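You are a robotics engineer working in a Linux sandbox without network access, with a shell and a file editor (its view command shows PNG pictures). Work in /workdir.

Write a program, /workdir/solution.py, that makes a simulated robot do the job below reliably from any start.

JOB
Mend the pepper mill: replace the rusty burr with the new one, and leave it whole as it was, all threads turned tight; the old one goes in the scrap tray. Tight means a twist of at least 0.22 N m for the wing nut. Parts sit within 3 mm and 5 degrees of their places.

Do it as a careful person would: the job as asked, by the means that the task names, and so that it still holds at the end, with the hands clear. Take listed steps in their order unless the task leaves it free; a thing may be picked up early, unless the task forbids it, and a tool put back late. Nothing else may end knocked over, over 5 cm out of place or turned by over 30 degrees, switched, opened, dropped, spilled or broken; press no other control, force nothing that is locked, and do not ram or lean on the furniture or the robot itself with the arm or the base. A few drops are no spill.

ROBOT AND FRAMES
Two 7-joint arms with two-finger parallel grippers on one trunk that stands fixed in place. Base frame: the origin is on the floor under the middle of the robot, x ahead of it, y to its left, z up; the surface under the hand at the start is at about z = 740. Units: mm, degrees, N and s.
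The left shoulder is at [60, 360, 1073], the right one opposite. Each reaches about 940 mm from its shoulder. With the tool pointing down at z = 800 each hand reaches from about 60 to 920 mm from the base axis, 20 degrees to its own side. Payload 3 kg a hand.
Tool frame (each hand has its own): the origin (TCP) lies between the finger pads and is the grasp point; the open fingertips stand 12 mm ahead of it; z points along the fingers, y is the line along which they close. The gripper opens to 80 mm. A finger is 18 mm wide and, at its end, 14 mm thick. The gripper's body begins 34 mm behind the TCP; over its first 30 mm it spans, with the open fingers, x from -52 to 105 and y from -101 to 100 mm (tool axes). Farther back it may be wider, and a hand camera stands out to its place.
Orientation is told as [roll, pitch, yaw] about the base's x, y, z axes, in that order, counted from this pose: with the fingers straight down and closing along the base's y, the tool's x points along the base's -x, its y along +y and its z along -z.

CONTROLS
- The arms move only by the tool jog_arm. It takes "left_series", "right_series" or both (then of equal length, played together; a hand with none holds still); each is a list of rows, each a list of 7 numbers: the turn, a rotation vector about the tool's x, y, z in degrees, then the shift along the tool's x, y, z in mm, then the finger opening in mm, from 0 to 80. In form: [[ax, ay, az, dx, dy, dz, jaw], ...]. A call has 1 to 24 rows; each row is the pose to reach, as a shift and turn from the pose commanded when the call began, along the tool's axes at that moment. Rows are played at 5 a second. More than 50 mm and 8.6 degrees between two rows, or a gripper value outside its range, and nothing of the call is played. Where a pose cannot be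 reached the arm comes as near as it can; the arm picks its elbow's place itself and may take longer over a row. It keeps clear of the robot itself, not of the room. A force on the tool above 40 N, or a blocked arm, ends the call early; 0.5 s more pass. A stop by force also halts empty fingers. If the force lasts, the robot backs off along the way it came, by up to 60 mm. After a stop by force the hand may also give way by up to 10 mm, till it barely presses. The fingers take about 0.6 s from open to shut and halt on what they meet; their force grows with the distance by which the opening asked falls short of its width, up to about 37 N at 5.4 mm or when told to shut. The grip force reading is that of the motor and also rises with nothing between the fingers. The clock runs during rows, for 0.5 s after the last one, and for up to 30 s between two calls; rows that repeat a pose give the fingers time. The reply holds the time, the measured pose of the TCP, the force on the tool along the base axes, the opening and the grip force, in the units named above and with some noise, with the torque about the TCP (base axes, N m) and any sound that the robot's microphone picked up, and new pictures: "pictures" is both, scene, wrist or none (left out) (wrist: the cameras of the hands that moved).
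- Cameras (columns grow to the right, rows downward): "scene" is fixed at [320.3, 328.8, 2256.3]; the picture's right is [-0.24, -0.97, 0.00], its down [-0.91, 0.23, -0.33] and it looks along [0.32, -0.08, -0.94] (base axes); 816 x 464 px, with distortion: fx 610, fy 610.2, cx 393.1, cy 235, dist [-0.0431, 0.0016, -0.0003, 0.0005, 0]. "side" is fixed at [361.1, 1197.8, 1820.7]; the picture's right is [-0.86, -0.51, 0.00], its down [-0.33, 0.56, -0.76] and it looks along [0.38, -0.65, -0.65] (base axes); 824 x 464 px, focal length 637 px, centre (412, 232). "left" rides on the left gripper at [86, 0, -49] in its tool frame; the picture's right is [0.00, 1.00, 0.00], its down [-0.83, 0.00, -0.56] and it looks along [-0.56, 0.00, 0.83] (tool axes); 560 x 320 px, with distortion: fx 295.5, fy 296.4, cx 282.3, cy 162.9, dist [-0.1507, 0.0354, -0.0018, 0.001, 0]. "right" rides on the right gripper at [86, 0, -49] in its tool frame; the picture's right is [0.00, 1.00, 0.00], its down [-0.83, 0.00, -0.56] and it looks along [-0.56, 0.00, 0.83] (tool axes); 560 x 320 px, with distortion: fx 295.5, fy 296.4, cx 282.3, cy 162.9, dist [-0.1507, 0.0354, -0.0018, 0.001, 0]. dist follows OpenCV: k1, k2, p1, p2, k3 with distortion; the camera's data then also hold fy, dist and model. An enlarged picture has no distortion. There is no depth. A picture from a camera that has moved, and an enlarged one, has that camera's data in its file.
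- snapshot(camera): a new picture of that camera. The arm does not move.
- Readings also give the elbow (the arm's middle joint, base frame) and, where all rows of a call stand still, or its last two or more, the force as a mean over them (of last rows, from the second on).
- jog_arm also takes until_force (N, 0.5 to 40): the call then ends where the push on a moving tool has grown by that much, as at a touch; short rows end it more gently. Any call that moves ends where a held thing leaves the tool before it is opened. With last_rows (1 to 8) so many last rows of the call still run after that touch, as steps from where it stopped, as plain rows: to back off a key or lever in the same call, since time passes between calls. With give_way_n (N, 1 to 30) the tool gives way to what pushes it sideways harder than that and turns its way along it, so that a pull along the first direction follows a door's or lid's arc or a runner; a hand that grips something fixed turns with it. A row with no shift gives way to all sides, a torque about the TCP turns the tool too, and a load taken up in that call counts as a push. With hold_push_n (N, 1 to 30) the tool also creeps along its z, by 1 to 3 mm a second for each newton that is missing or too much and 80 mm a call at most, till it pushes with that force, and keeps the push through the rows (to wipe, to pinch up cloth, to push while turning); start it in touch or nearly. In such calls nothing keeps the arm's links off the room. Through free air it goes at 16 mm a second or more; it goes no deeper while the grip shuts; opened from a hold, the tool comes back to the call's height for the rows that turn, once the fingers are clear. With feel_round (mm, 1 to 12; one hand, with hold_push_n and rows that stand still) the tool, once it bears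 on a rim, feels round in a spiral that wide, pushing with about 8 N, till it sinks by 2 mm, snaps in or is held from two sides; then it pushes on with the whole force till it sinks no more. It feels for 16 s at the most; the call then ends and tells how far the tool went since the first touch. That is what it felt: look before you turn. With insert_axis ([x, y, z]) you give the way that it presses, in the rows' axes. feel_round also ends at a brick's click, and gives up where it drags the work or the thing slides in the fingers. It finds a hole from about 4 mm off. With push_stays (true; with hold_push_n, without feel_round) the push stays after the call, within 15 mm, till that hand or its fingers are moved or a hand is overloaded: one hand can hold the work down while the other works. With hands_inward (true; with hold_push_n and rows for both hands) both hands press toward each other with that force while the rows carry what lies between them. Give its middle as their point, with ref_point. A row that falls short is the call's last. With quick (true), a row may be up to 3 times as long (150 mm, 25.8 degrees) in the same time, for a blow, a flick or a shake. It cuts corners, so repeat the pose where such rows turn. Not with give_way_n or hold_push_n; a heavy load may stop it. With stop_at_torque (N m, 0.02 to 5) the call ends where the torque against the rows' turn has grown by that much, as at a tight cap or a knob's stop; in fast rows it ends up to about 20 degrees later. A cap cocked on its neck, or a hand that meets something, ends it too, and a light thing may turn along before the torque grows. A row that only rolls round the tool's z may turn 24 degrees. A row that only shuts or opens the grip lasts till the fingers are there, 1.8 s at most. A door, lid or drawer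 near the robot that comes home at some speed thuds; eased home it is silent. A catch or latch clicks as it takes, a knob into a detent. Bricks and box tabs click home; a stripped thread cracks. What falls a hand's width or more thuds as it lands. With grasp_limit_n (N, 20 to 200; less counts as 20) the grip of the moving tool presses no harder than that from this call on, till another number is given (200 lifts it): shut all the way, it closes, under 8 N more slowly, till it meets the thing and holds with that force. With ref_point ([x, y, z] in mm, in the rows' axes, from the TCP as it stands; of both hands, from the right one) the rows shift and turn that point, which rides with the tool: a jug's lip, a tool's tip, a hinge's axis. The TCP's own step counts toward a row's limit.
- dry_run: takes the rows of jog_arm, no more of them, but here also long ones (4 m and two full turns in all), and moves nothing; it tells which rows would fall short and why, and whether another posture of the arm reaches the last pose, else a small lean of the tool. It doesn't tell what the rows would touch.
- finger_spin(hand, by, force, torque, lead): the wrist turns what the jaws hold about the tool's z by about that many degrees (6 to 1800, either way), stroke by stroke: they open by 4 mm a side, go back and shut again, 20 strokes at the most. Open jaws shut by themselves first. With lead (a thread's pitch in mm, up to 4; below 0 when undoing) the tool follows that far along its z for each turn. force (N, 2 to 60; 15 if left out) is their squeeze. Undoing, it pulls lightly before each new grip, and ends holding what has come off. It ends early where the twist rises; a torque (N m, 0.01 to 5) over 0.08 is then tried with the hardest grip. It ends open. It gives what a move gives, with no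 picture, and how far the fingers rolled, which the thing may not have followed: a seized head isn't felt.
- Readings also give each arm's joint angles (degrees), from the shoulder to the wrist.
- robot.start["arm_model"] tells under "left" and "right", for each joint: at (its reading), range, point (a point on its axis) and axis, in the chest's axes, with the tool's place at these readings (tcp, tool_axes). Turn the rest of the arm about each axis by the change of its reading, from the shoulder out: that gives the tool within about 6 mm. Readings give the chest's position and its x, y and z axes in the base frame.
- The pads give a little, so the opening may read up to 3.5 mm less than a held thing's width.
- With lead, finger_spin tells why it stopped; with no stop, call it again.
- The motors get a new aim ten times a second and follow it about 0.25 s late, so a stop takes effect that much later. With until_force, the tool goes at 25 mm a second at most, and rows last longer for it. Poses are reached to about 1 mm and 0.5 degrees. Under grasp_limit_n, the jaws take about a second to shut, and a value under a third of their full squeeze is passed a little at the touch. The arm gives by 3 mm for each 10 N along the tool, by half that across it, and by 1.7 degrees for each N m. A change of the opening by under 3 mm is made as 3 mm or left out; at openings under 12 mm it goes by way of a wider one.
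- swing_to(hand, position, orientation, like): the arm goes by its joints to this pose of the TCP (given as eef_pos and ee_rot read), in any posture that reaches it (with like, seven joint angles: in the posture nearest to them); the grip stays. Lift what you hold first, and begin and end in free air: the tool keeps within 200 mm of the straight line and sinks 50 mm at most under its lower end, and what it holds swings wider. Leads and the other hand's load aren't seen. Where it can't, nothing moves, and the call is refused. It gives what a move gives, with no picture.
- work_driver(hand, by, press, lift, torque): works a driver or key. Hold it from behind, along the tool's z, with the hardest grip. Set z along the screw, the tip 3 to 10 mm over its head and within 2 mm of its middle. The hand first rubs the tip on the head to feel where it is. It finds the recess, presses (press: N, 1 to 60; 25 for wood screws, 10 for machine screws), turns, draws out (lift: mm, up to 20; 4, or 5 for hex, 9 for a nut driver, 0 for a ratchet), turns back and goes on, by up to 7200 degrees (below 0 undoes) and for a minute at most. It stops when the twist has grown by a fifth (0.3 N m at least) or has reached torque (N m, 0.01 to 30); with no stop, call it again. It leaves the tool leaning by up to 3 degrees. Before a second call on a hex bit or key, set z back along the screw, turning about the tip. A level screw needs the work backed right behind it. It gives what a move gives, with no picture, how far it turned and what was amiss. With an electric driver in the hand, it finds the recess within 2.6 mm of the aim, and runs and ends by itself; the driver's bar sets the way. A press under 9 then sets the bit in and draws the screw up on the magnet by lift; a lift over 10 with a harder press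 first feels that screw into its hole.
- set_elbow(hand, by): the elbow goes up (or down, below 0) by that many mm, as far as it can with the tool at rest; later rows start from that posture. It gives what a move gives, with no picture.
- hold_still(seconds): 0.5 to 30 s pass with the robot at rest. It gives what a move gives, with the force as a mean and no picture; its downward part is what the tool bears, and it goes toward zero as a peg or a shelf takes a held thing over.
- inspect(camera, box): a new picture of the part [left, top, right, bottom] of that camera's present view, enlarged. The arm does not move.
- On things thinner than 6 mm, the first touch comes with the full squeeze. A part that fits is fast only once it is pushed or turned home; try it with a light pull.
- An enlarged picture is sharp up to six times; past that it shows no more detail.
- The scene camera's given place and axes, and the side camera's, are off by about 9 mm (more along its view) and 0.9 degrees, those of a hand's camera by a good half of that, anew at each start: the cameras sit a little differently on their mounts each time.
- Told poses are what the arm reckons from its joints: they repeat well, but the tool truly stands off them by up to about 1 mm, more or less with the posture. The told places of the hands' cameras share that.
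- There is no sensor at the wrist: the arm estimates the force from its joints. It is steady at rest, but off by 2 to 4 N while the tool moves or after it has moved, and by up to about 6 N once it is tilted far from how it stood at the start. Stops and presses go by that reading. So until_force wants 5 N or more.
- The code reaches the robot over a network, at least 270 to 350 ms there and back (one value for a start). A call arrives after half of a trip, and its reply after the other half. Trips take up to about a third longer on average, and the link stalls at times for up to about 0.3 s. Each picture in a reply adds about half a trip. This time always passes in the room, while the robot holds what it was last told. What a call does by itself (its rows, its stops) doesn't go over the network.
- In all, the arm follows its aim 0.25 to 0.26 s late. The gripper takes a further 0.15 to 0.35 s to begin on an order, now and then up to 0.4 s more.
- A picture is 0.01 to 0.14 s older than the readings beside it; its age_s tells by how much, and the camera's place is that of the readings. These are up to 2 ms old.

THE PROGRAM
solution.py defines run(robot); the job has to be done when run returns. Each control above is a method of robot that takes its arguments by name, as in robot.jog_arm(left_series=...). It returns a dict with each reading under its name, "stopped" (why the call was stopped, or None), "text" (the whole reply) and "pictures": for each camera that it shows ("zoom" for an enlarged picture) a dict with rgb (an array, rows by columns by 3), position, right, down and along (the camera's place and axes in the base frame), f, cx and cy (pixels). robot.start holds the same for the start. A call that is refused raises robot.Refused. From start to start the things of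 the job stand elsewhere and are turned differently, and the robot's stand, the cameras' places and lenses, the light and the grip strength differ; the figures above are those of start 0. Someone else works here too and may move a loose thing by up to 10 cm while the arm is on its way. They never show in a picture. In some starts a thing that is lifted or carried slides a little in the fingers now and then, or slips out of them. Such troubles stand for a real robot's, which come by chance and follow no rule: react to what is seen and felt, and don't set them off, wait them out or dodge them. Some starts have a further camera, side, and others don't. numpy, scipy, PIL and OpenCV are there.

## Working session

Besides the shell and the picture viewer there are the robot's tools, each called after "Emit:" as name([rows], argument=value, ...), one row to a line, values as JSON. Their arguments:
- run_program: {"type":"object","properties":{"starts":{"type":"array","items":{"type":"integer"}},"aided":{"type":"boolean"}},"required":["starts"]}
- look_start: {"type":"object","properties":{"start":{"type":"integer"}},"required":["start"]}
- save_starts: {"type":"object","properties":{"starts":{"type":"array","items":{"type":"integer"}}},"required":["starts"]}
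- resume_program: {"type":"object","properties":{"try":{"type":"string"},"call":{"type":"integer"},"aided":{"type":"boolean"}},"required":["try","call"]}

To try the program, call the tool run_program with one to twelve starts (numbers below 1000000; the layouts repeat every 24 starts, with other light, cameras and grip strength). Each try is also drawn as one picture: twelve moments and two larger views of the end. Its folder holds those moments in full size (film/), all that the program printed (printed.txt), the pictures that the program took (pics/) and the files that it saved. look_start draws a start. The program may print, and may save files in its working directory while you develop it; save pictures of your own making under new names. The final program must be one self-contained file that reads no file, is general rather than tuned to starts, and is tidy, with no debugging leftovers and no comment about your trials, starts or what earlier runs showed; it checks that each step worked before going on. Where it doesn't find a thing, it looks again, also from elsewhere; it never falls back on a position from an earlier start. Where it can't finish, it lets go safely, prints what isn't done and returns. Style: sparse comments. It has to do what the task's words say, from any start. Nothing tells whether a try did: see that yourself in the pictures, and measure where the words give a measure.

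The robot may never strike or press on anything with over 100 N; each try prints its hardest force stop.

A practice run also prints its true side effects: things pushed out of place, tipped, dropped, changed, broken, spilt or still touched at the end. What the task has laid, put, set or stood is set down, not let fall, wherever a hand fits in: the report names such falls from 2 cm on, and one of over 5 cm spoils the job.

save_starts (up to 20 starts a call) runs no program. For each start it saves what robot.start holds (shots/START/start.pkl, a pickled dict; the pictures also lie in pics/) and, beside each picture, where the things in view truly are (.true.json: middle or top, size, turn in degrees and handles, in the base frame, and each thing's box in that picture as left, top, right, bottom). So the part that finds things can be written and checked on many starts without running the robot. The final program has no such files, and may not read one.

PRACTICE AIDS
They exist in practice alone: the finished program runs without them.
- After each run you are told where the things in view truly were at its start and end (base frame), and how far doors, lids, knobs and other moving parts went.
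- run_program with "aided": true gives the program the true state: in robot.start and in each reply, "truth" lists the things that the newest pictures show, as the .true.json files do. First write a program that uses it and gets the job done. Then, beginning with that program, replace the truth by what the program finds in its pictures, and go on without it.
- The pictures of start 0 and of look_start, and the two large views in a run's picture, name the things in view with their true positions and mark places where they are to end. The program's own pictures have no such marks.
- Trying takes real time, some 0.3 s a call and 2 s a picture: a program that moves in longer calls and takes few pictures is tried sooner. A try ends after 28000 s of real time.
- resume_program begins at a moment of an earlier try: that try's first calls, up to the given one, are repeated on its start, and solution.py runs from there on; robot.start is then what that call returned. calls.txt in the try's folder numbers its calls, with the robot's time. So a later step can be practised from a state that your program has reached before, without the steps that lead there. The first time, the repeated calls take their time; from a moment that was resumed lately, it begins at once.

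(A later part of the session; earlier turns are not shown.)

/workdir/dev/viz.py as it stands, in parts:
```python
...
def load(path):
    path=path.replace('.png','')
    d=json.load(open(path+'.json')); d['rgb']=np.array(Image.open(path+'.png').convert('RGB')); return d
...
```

View /tmp/m1.png

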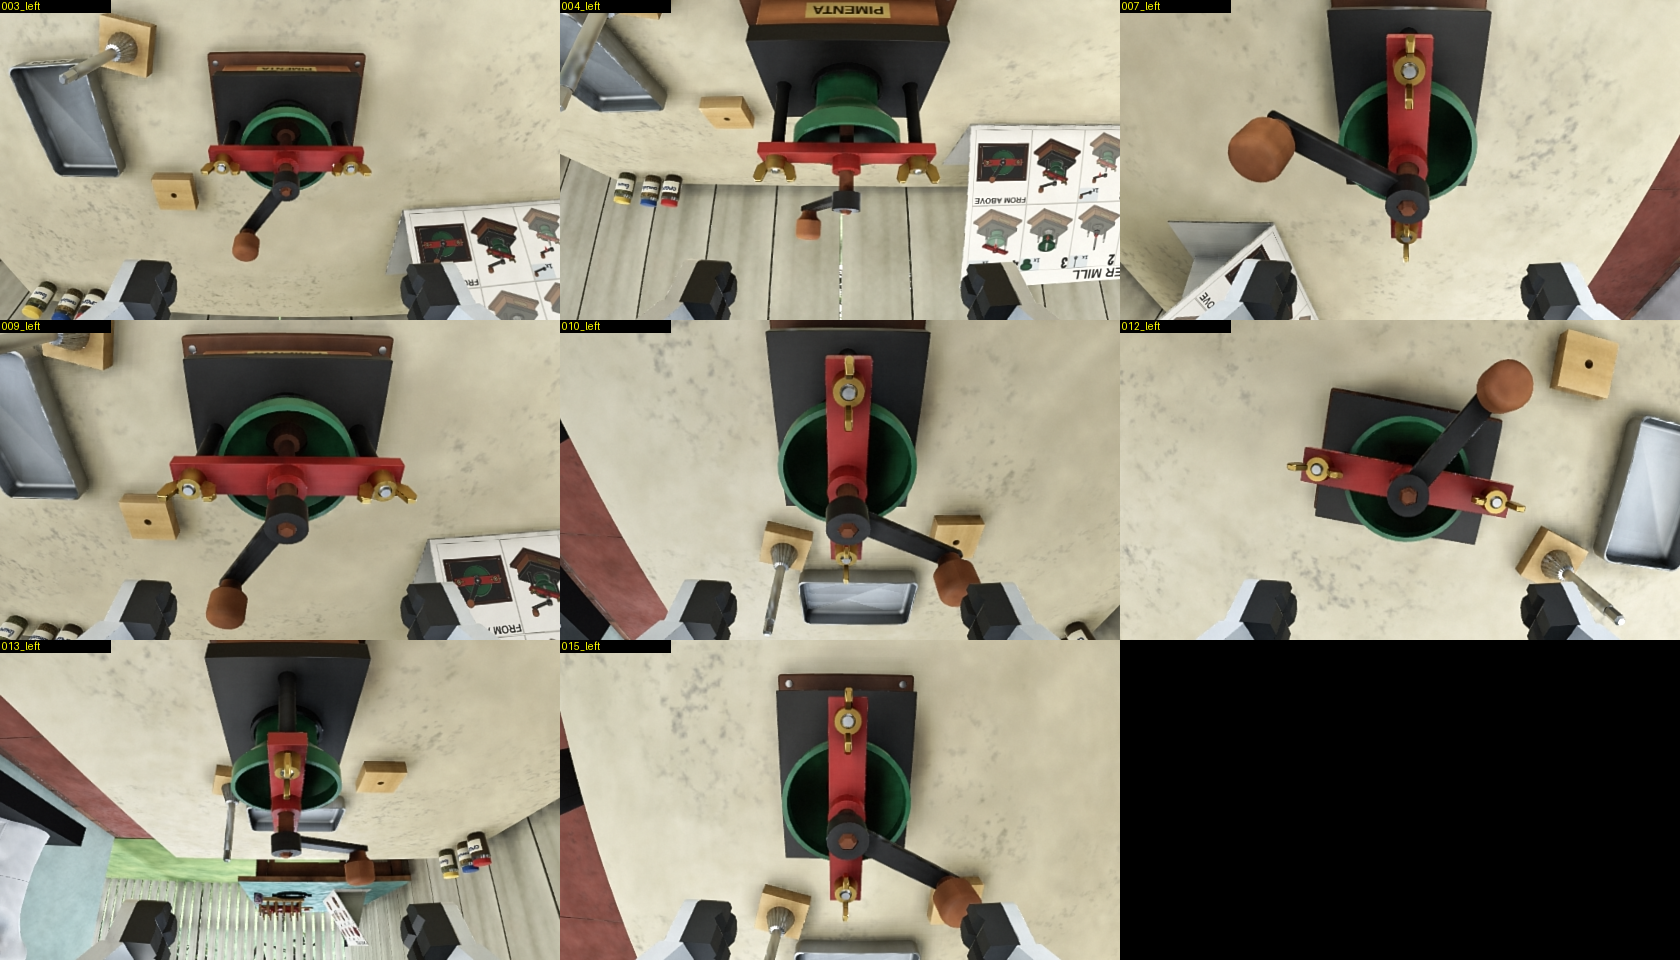

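```bash
cd /workdir; for r in 013 014 015 016 017 018 019; do echo "=== $r"; sed -n '/^def run/,$p' runs/${r}_start0/solution.py; done
```

```text
=== 013
def run(robot):
    L=Arm(robot,'left'); R=Arm(robot,'right'); L.jaw=40
    L.go([560,400,1050],[0,0,0])
    R.go([640,0,1020],[0,-30,5],jaw=36); R.tell()
    R.go([740,115,960],[0,-60,5],hold=1,pictures='wrist'); R.tell()
    R.go([760,117,865],[0,-60,5],step=15,hold=1,until_force=8,pictures='wrist'); R.tell()
    R.go([798,120,856],step=5,hold=1,until_force=8); settle(R,[798,120,856]); R.tell()
    R.go(R.p,jaw=0,hold=2,pictures='both'); R.tell('grip')
    o=R.go(R.p+[0,0,30],step=3,hold=1,pictures='wrist'); tr(o,['rusty burr']); R.tell()
    o=R.go([760,110,1000],step=15,hold=1,pictures='wrist'); tr(o,['rusty burr']); R.tell()
    o=R.go([740,-195,1000],[0,-45,0]); R.tell()
    o=R.go([760,-195,980],[0,0,0],hold=1,pictures='wrist'); tr(o,['rusty burr']); R.tell()
    o=R.go([780,-195,950],[0,15,90]); R.tell()
    o=R.go([800,-195,900],[0,33,180],hold=1,pictures='wrist'); tr(o,['rusty burr']); R.tell()
    o=R.go([830,-195,790],hold=1,pictures='wrist'); tr(o,['rusty burr']); R.tell()
    o=R.go([830,-195,750],step=2,until_force=5,pictures='wrist'); tr(o,['rusty burr']); R.tell()
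    R.go(R.p,jaw=36,hold=2); o=R.go(R.p+[-30,0,80],step=15,hold=1,pictures='wrist'); tr(o,['rusty burr'])
    R.go([700,-260,1000],[0,0,90]); R.go([570,-330,1050],[0,0,0])
    L.go([760,120,1000],[0,0,0],hold=1,pictures='wrist')
    robot.inspect(camera='left',box=[220,80,340,150])
    b=np.array([716,-80.]); yaw=-34
    u=np.array([np.cos(np.radians(yaw)),np.sin(np.radians(yaw)),0])
    g=np.array([*b,842.])
    L.go(g-u*60+[0,0,130],[0,-45,yaw],jaw=40)
    o=L.go(g-u*40+[0,0,10],hold=1,pictures='wrist'); L.tell()
    L.go(g,step=8,hold=1); settle(L,g)
    L.go(L.p,jaw=0,hold=2,pictures='wrist'); L.tell('grip')
    o=L.go(L.p+[0,0,30],step=3,hold=1,pictures='wrist'); tr(o,['burr'])
    L.go([700,-40,1010]); L.go([780,120,1010],[0,-45,-10]); 
    o=L.go([800,120,915],hold=1,pictures='wrist'); tr(o,['burr']); settle(L,[800,120,912]); 
    o=L.go(L.p+[0,0,-27],step=2,until_force=6,pictures='wrist'); tr(o,['burr']); L.tell('in')
    L.go(L.p,jaw=36,hold=2); L.go(L.p+[-30,5,30],step=10); L.go([720,160,1000],[0,0,-45],hold=1,pictures='wrist')
    L.go([560,230,900],[0,-45,-90],jaw=18,hold=1,pictures='wrist'); L.go([560,229.5,810.6],step=8,hold=1); settle(L,[560,229.5,810.6])
    L.go(L.p,jaw=0,hold=2); o=L.go(L.p+[0,0,20],step=4); L.go([600,229,1020]); o=L.go([756,122,1015],hold=1,pictures='wrist'); tr(o,['green hopper']); settle(L,[756,122,1012])
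    o=L.go(L.p+[0,0,-110],step=8,until_force=5,pictures='wrist');tr(o,['green hopper'])
    o=L.go(L.p+[0,0,-30],step=2,until_force=5,pictures='wrist');tr(o,['green hopper']); L.tell('hopper')
    L.go(L.p,jaw=18,hold=2); L.go(L.p+[0,0,70],step=8); L.go([740,250,970],[0,0,-90],jaw=46,hold=1,pictures='wrist')
    L.go([740.5,319.5,830],hold=1,pictures='wrist'); L.go([740.5,319.5,765],step=8,hold=1); settle(L,[740.5,319.5,765]); L.go(L.p,jaw=0,hold=2)
    L.go([740,320,970],step=20); o=L.go([800,120,965],hold=1,pictures='wrist'); tr(o,['red bridge']); settle(L,[800,120,962])
    o=L.go(L.p+[0,0,-35],step=3,until_force=5,pictures='wrist');tr(o,['red bridge']); L.tell('bridge')
    o=L.go([*L.p[:2],893],step=2,until_force=5,pictures='wrist');tr(o,['red bridge']); L.tell('bridge')
    L.go(L.p,jaw=46,hold=2); L.go([800,120,970],step=15,hold=1,pictures='wrist')
    L.go([619.5,420,965],[0,0,0]); L.go([619.5,420,810],hold=1,pictures='wrist'); L.go([619.5,420,755.5],step=8,hold=1); settle(L,[619.5,420,755.5]); L.go(L.p,jaw=0,hold=2)
    L.go([620,420,965],step=20); L.go([800,180,965],[0,0,90]); o=L.go([800,180,920],hold=1,pictures='wrist'); tr(o,['wing nut'],[800,180]); settle(L,[800,180,917])
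    o=L.go(L.p+[0,0,-15],step=1,until_force=5,pictures='wrist');tr(o,['wing nut'],[800,180]); L.tell('nut')
=== 014
def run(robot):
    L=Arm(robot,'left'); R=Arm(robot,'right'); L.jaw=0
    L.tell('gripped')
    for k in range(8):
        o=L.go(L.p+[0,0,5],hold=0,pictures='wrist'); brief(L,'lift'); tr(o,['wing nut'],[620,420])
    o=L.go([620,420,965],step=20,pictures='wrist'); brief(L,'lift'); tr(o,['wing nut'],[620,420])
=== 015
def run(robot):
    L=Arm(robot,'left'); R=Arm(robot,'right'); L.jaw=0
    o=L.go([620,420,965],step=20,pictures='wrist'); brief(L,'lift'); tr(o,['wing nut'],[620,420]); print(o['text'][-600:])
    for k in range(4):
        L.go([619.5,420,790],jaw=0 if L.get('finger_gap')>10 else 46); L.go([619.5,420,755.5],step=8,hold=1); L.go(L.p,jaw=46,hold=1); L.go(L.p,jaw=0,hold=2)
        o=L.go([620,420,965],step=20,pictures='wrist'); brief(L,'lift'); tr(o,['wing nut'],[620,420])
=== 016
def run(robot):
    L=Arm(robot,'left'); R=Arm(robot,'right'); L.jaw=0
    L.go([800,180,965],[0,0,90]); o=L.go([800,180,920],hold=1,pictures='wrist'); tr(o,['wing nut'],[800,180]); settle(L,[800,180,917])
    o=L.go(L.p+[0,0,-17],step=1,until_force=5,pictures='wrist');tr(o,['wing nut'],[800,180]); L.tell('nut')
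    for k in range(12):
        pre=1.0 if k==0 else 0
        rows=[[0,0,0,0,0,pre,0]]+[[0,0,22.5*i,0,0,pre+0.625*i/8,0] for i in range(1,9)]
        o=play(L,rows,pictures='wrist' if k in (0,1,2,10,11) else 'none'); brief(L,'do%d'%k); tr(o,['wing nut'],[800,180]) if k in (0,1,2,10,11) else 0
        if k in(0,1,2):
            z0=L.get('eef_pos')[2]; o=play(L,[[0,0,0,0,0,-4,0]]*2); dz=L.get('eef_pos')[2]-z0; print('    pull',round(dz,1),L.get('contact_force')); play(L,[[0,0,0,0,0,4,0]])
        rows=[[0,0,0,0,0,0,46]]+[[0,0,-22.5*i,0,0,0,46] for i in range(1,9)]
        play(L,rows)
    play(L,[[0,0,0,0,0,0,0]]*3)
=== 017
def run(robot):
    L=Arm(robot,'left'); R=Arm(robot,'right'); L.jaw=0
    for k in range(26):
        o=play(L,[[0,0,10,0,0,0.035,0]]*4,pictures='wrist')
        n=[t for t in o['truth'] if t['name']=='wing nut' and t['centre'][1]>150 and t['centre'][2]>850]
        print(k,'yaw',L.get('ee_rot')[2],'Tz',L.get('wrist_torque')[2],'gap',L.get('finger_gap'),n[0]['yaw'] if n else None, o['text'].split('chest axes')[1][55:].strip())
=== 018
def run(robot):
    L=Arm(robot,'left'); R=Arm(robot,'right'); L.jaw=0
    base=set(robot.start)
    def say(tag,o):
        n=[t for t in o.get('truth',[]) if t['name']=='wing nut' and t['centre'][1]>150 and t['centre'][2]>850]
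        print(tag,'yaw',L.get('ee_rot')[2],'Tz',L.get('wrist_torque')[2],'gap',L.get('finger_gap'),n[0]['yaw'] if n else None,{k:o[k] for k in o if k not in base and 'allow' not in k and k not in('truth','pictures')})
    o=play(L,[[0,0,22.5*i,0,0,0.08*i,0] for i in range(1,9)],stop_at_torque=0.4,pictures='wrist'); say('fast',o)
    for tq in (0.3,0.5):
        o=play(L,[[0,0,3*i,0,0,0.01*i,0] for i in range(1,25)],stop_at_torque=tq,pictures='wrist'); say('slow',o)
        o=play(L,[[0,0,0,0,0,0,0]]*4); say('rest',o)
        for k in range(3):
            o=play(L,[[0,0,1,0,0,0,0]]*3); say('more',o)
        o=play(L,[[0,0,0,0,0,0,30]]*3,pictures='wrist'); say('open',o)
        o=play(L,[[0,0,-12,0,0,0,30],[0,0,-24,0,0,0,30]]); say('back',o)
        o=play(L,[[0,0,0,0,0,0,0]]*3,pictures='wrist'); say('shut',o)
        for k in range(8):
            o=play(L,[[0,0,-(1 if k<4 else 6),0,0,0,0]]*3,pictures='wrist'); say('undo',o)
=== 019
def run(robot):
    L=Arm(robot,'left'); R=Arm(robot,'right'); L.jaw=0
    base=set(robot.start)
    def say(tag,o):
        n=[t for t in o.get('truth',[]) if t['name']=='wing nut' and t['centre'][1]>150 and t['centre'][2]>850]
        print(tag,'yaw',L.get('ee_rot')[2],'Tz',L.get('wrist_torque')[2],'gap',L.get('finger_gap'),n[0]['yaw'] if n else None,[k for k in o if k not in base and 'allow' not in k and k not in('truth','pictures')])
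    o=play(L,[[0,0,22.5*i,0,0,0.08*i,0] for i in range(1,9)],pictures='wrist'); say('fast',o)
    for k in range(20):
        o=play(L,[[0,0,10 if k<3 else 3,0,0,0,0]]*3,pictures='wrist'); say('more',o)
        if L.get('wrist_torque')[2]<-9 or abs(L.get('wrist_torque')[2])>0.65: break
    o=play(L,[[0,0,0,0,0,0,50]]*3,pictures='wrist'); say('open',o)
    y=[t for t in o['truth'] if t['name']=='wing nut' and t['centre'][1]>150 and t['centre'][2]>850][0]['yaw']
    L.go(L.p,[0,0,y+90],jaw=50); 
    o=play(L,[[0,0,0,0,0,0,0]]*3,pictures='wrist'); say('shut on wing tips',o)
    for k in range(12):
        o=play(L,[[0,0,-(1 if k<6 else 3),0,0,0,0]]*3,pictures='wrist'); say('undo',o)
    for k in range(16):
        o=play(L,[[0,0,3,0,0,0,0]]*3,pictures='wrist'); say('redo',o)
    o=play(L,[[0,0,0,0,0,0,50]]*3,pictures='wrist'); say('open',o)
    L.go(L.p,[0,0,y+0],jaw=50); 
    o=robot.finger_spin(hand='left',by=90,force=30,torque=0.4,lead=1.25); L.last=o; print(o['text'].split('chest axes')[1][55:]); o=robot.snapshot(camera='left'); say('spin',o)
```

```bash
cd /workdir; python - <<'E'
import pickle,json
d=pickle.load(open('shots/0/start.pkl','rb'))
print([k for k in d])
print(d['arm_model']['left'])
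print(json.dumps(json.load(open('shots/0/pics/000_scene.true.json')),indent=0)[:1500])
E
grep -h STOP runs/*/printed.txt | sort | uniq -c | sort -rn | head -20; cat runs/019_start0/printed.txt | tail -40
```

```text
['stopped', 'text', 'time_s', 'left_eef_pos', 'left_ee_rot', 'left_contact_force', 'left_wrist_torque', 'left_finger_gap', 'left_grip_force', 'left_joint angles', 'left_elbow', 'right_eef_pos', 'right_ee_rot', 'right_contact_force', 'right_wrist_torque', 'right_finger_gap', 'right_grip_force', 'right_joint angles', 'right_elbow', 'chest position', 'chest axes', 'pictures', 'arm_model']
{'at': [8.26, -14.0, 8.36, 131.91, 2.31, 62.05, 15.29], 'range': [[-164.0, 164.0], [-99.0, 99.0], [-164.0, 164.0], [6.0, 174.0], [-164.0, 164.0], [-33.0, 179.0], [-209.0, 119.0]], 'point': [[60.0, 360.0, 0.0], [60.0, 360.0, 0.0], [-15.7, 371.0, 306.6], [61.0, 347.7, 326.4], [424.4, 244.9, 218.6], [424.4, 244.9, 218.6], [509.2, 221.7, 111.5]], 'axis': [[0.0, 0.0, -1.0], [0.1437, 0.9896, 0.0], [0.2394, -0.0348, -0.9703], [0.2817, 0.9589, 0.0352], [-0.8514, 0.2329, 0.47], [0.2636, 0.9646, -0.0004], [0.0016, 0.0, 1.0]], 'slides': [False, False, False, False, False, False, False], 'tcp': [509.0, 221.7, 11.5], 'tool_axes': [[-1.0, -0.0001, 0.0016], [-0.0001, 1.0, 0.0], [-0.0016, 0.0, -1.0]]}
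{
"time_s": 0.0,
"things": [
{
"name": "burr",
"centre": [
716.0,
-80.0,
813.0
],
"size": [
38.0,
38.0,
136.0
],
"yaw": -107.0,
"tilt": 0,
"foot_top_z": [
745.0,
881.0
],
"box": [
502,
244,
520,
268
]
},
{
"name": "green hopper",
"centre": [
800.0,
120.0,
840.0
],
"size": [
92.0,
92.0,
64.0
],
"yaw": -90.0,
"tilt": 0,
"foot_top_z": [
808.0,
872.0
],
"box": [
409,
217,
448,
255
]
},
{
"name": "red bridge",
"centre": [
800.0,
120.0,
883.0
],
"size": [
148.0,
24.0,
22.0
],
"yaw": -90.0,
"tilt": 0,
"foot_top_z": [
872.0,
894.0
],
"box": [
398,
222,
460,
246
]
},
{
"name": "crank",
"centre": [
833.0,
101.0,
927.0
],
"size": [
97.0,
25.0,
34.0
],
"yaw": -30.0,
"tilt": 3,
"foot_top_z": [
908.0,
947.0
],
"box": [
425,
191,
444,
233
]
},
{
"name": "wing nut",
"centre": [
800.0,
180.0,
892.0
],
"size": [
37.0,
18.0,
21.0
],
"yaw": -90.0,
"tilt": 0,
"foot_top_z": [
882.0,
903.0
],
"box": [
397,
234,
413,
243
]
},
{
"name": "wing nut",
"centre": [
800.0,
60.0,
892.0
],
"size": [
37.0,
18.0,
21.0
],
"yaw": -90.0,
"tilt": 0,
"foot_top_z": [
882.0,
903.0
],
"box": [
446,
222,
461,
231
]
},
{
"name": "rusty burr",
"centre": [
800.0,
120.0,
861.0
],
"size": [
38.0,
38.0,
136.0
],
"yaw": -90.0,
"tilt": 0,
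"foot_top_z": [
793.0,
929.0
],
"box": [
421,
225,
434,
247
]
},
{
"name": "scrap tray",
"top": [
820.0,
-195.0,
744.0
],
"size": [
114.0,
174.0
],
"yaw": -90.0
},
{
"name": "spindle block",
"centre": [
716.0,
-80.0,
750.0
],
"size": [
64.0,
64.0,
20.0
],
"yaw": -107.0,
"tilt": 0,
"foot_top_z
      4 STOP stopped in row 14 (left hand): the force on the tool changed by as much as was asked; the commanded pose now lies on the row's line, as far along as the tool got
      3 STOP stopped in row 7 (left hand): the force on the tool changed by as much as was asked; the commanded pose now lies on the row's line, as far along as the tool got
      2 STOP stopped in row 8 (left hand): the force on the tool changed by as much as was asked; the commanded pose now lies on the row's line, as far along as the tool got
      2 STOP stopped in row 12 (left hand): the force on the tool changed by as much as was asked; the commanded pose now lies on the row's line, as far along as the tool got
      1 STOP stopped in row 8 (left hand): the torque grew by the amount asked; the commanded pose is now the measured one
      1 STOP stopped in row 8 (left hand): the held thing left the tool; the commanded pose is now the measured one
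      1 STOP stopped in row 5 (right hand): the force on the tool changed by as much as was asked; the commanded pose now lies on the row's line, as far along as the tool got
      1 STOP stopped in row 5 (left hand): the held thing left the tool; the commanded pose is now the measured one
      1 STOP stopped in row 18 (right hand): the force on the tool changed by as much as was asked; the commanded pose now lies on the row's line, as far along as the tool got
      1 STOP stopped in row 18 (left hand): the force on the tool changed by as much as was asked; the commanded pose now lies on the row's line, as far along as the tool got
      1 STOP stopped in row 15 (left hand): the force on the tool changed by as much as was asked; the commanded pose now lies on the row's line, as far along as the tool got
      1 STOP stopped in row 13 (left hand): the torque grew by the amount asked; the commanded pose is now the measured one
      1 STOP stopped in row 10 (left hand): the held thing left the tool; the commanded pose is now the measured one
      1 STOP stopped in row 10 (left hand): the force on the tool changed by as much as was asked; the commanded pose now lies on the row's line, as far along as the tool got
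more yaw -131.7 Tz 0.07 gap 14.8 -101.0 []
more yaw -134.7 Tz 0.02 gap 14.8 -104.0 []
more yaw -137.5 Tz -0.03 gap 14.8 -107.0 []
more yaw -140.0 Tz 0.59 gap 15.2 -108.0 []
more yaw -142.1 Tz 1.2 gap 15.5 -108.0 []
open yaw -143.7 Tz 0.1 gap 50.3 -108.0 []
shut on wing tips yaw -18.2 Tz 0.08 gap 35.5 -108.0 []
undo yaw -17.3 Tz 0.07 gap 35.5 -107.0 []
undo yaw -16.3 Tz 0.05 gap 35.5 -106.0 []
undo yaw -15.4 Tz -0.01 gap 35.5 -105.0 []
undo yaw -14.2 Tz 0.0 gap 35.5 -104.0 []
undo yaw -13.3 Tz -0.02 gap 35.5 -103.0 []
undo yaw -12.3 Tz 0.02 gap 35.5 -102.0 []
undo yaw -9.4 Tz -0.04 gap 35.5 -99.0 []
undo yaw -6.3 Tz 0.03 gap 35.5 -96.0 []
undo yaw -3.3 Tz -0.06 gap 35.5 -93.0 []
undo yaw -0.4 Tz -0.16 gap 35.5 -90.0 []
undo yaw 2.8 Tz -0.03 gap 35.5 -87.0 []
undo yaw 5.7 Tz -0.08 gap 35.5 -84.0 []
redo yaw 3.1 Tz -0.05 gap 35.5 -87.0 []
redo yaw 0.0 Tz -0.06 gap 35.5 -90.0 []
redo yaw -2.9 Tz -0.02 gap 35.5 -93.0 []
redo yaw -5.9 Tz 0.05 gap 35.5 -96.0 []
redo yaw -8.9 Tz 0.02 gap 35.5 -99.0 []
redo yaw -11.8 Tz 0.07 gap 35.5 -102.0 []
redo yaw -14.8 Tz 0.19 gap 35.5 -105.0 []
redo yaw -17.9 Tz 0.21 gap 35.5 -108.0 []
redo yaw -20.2 Tz 0.61 gap 35.5 -108.0 []
redo yaw -23.5 Tz 0.62 gap 35.5 -108.0 []
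redo yaw -26.4 Tz 0.39 gap 35.1 -108.0 []
redo yaw -29.5 Tz 0.36 gap 35.1 -108.0 []
redo yaw -32.8 Tz 0.46 gap 34.8 -108.0 []
redo yaw -35.7 Tz 0.33 gap 34.8 -108.0 []
redo yaw -39.2 Tz 0.23 gap 34.0 -108.0 []
redo yaw -42.3 Tz 0.03 gap 33.7 -108.0 []
open yaw -42.4 Tz 0.11 gap 49.6 -108.0 []
ingers rolled: 59.0
strokes: 2
stopped: the twist at the wrist rose to the torque asked for
spin yaw -139.7 Tz 0.04 gap 26.3 -108.0 ['taken']
```

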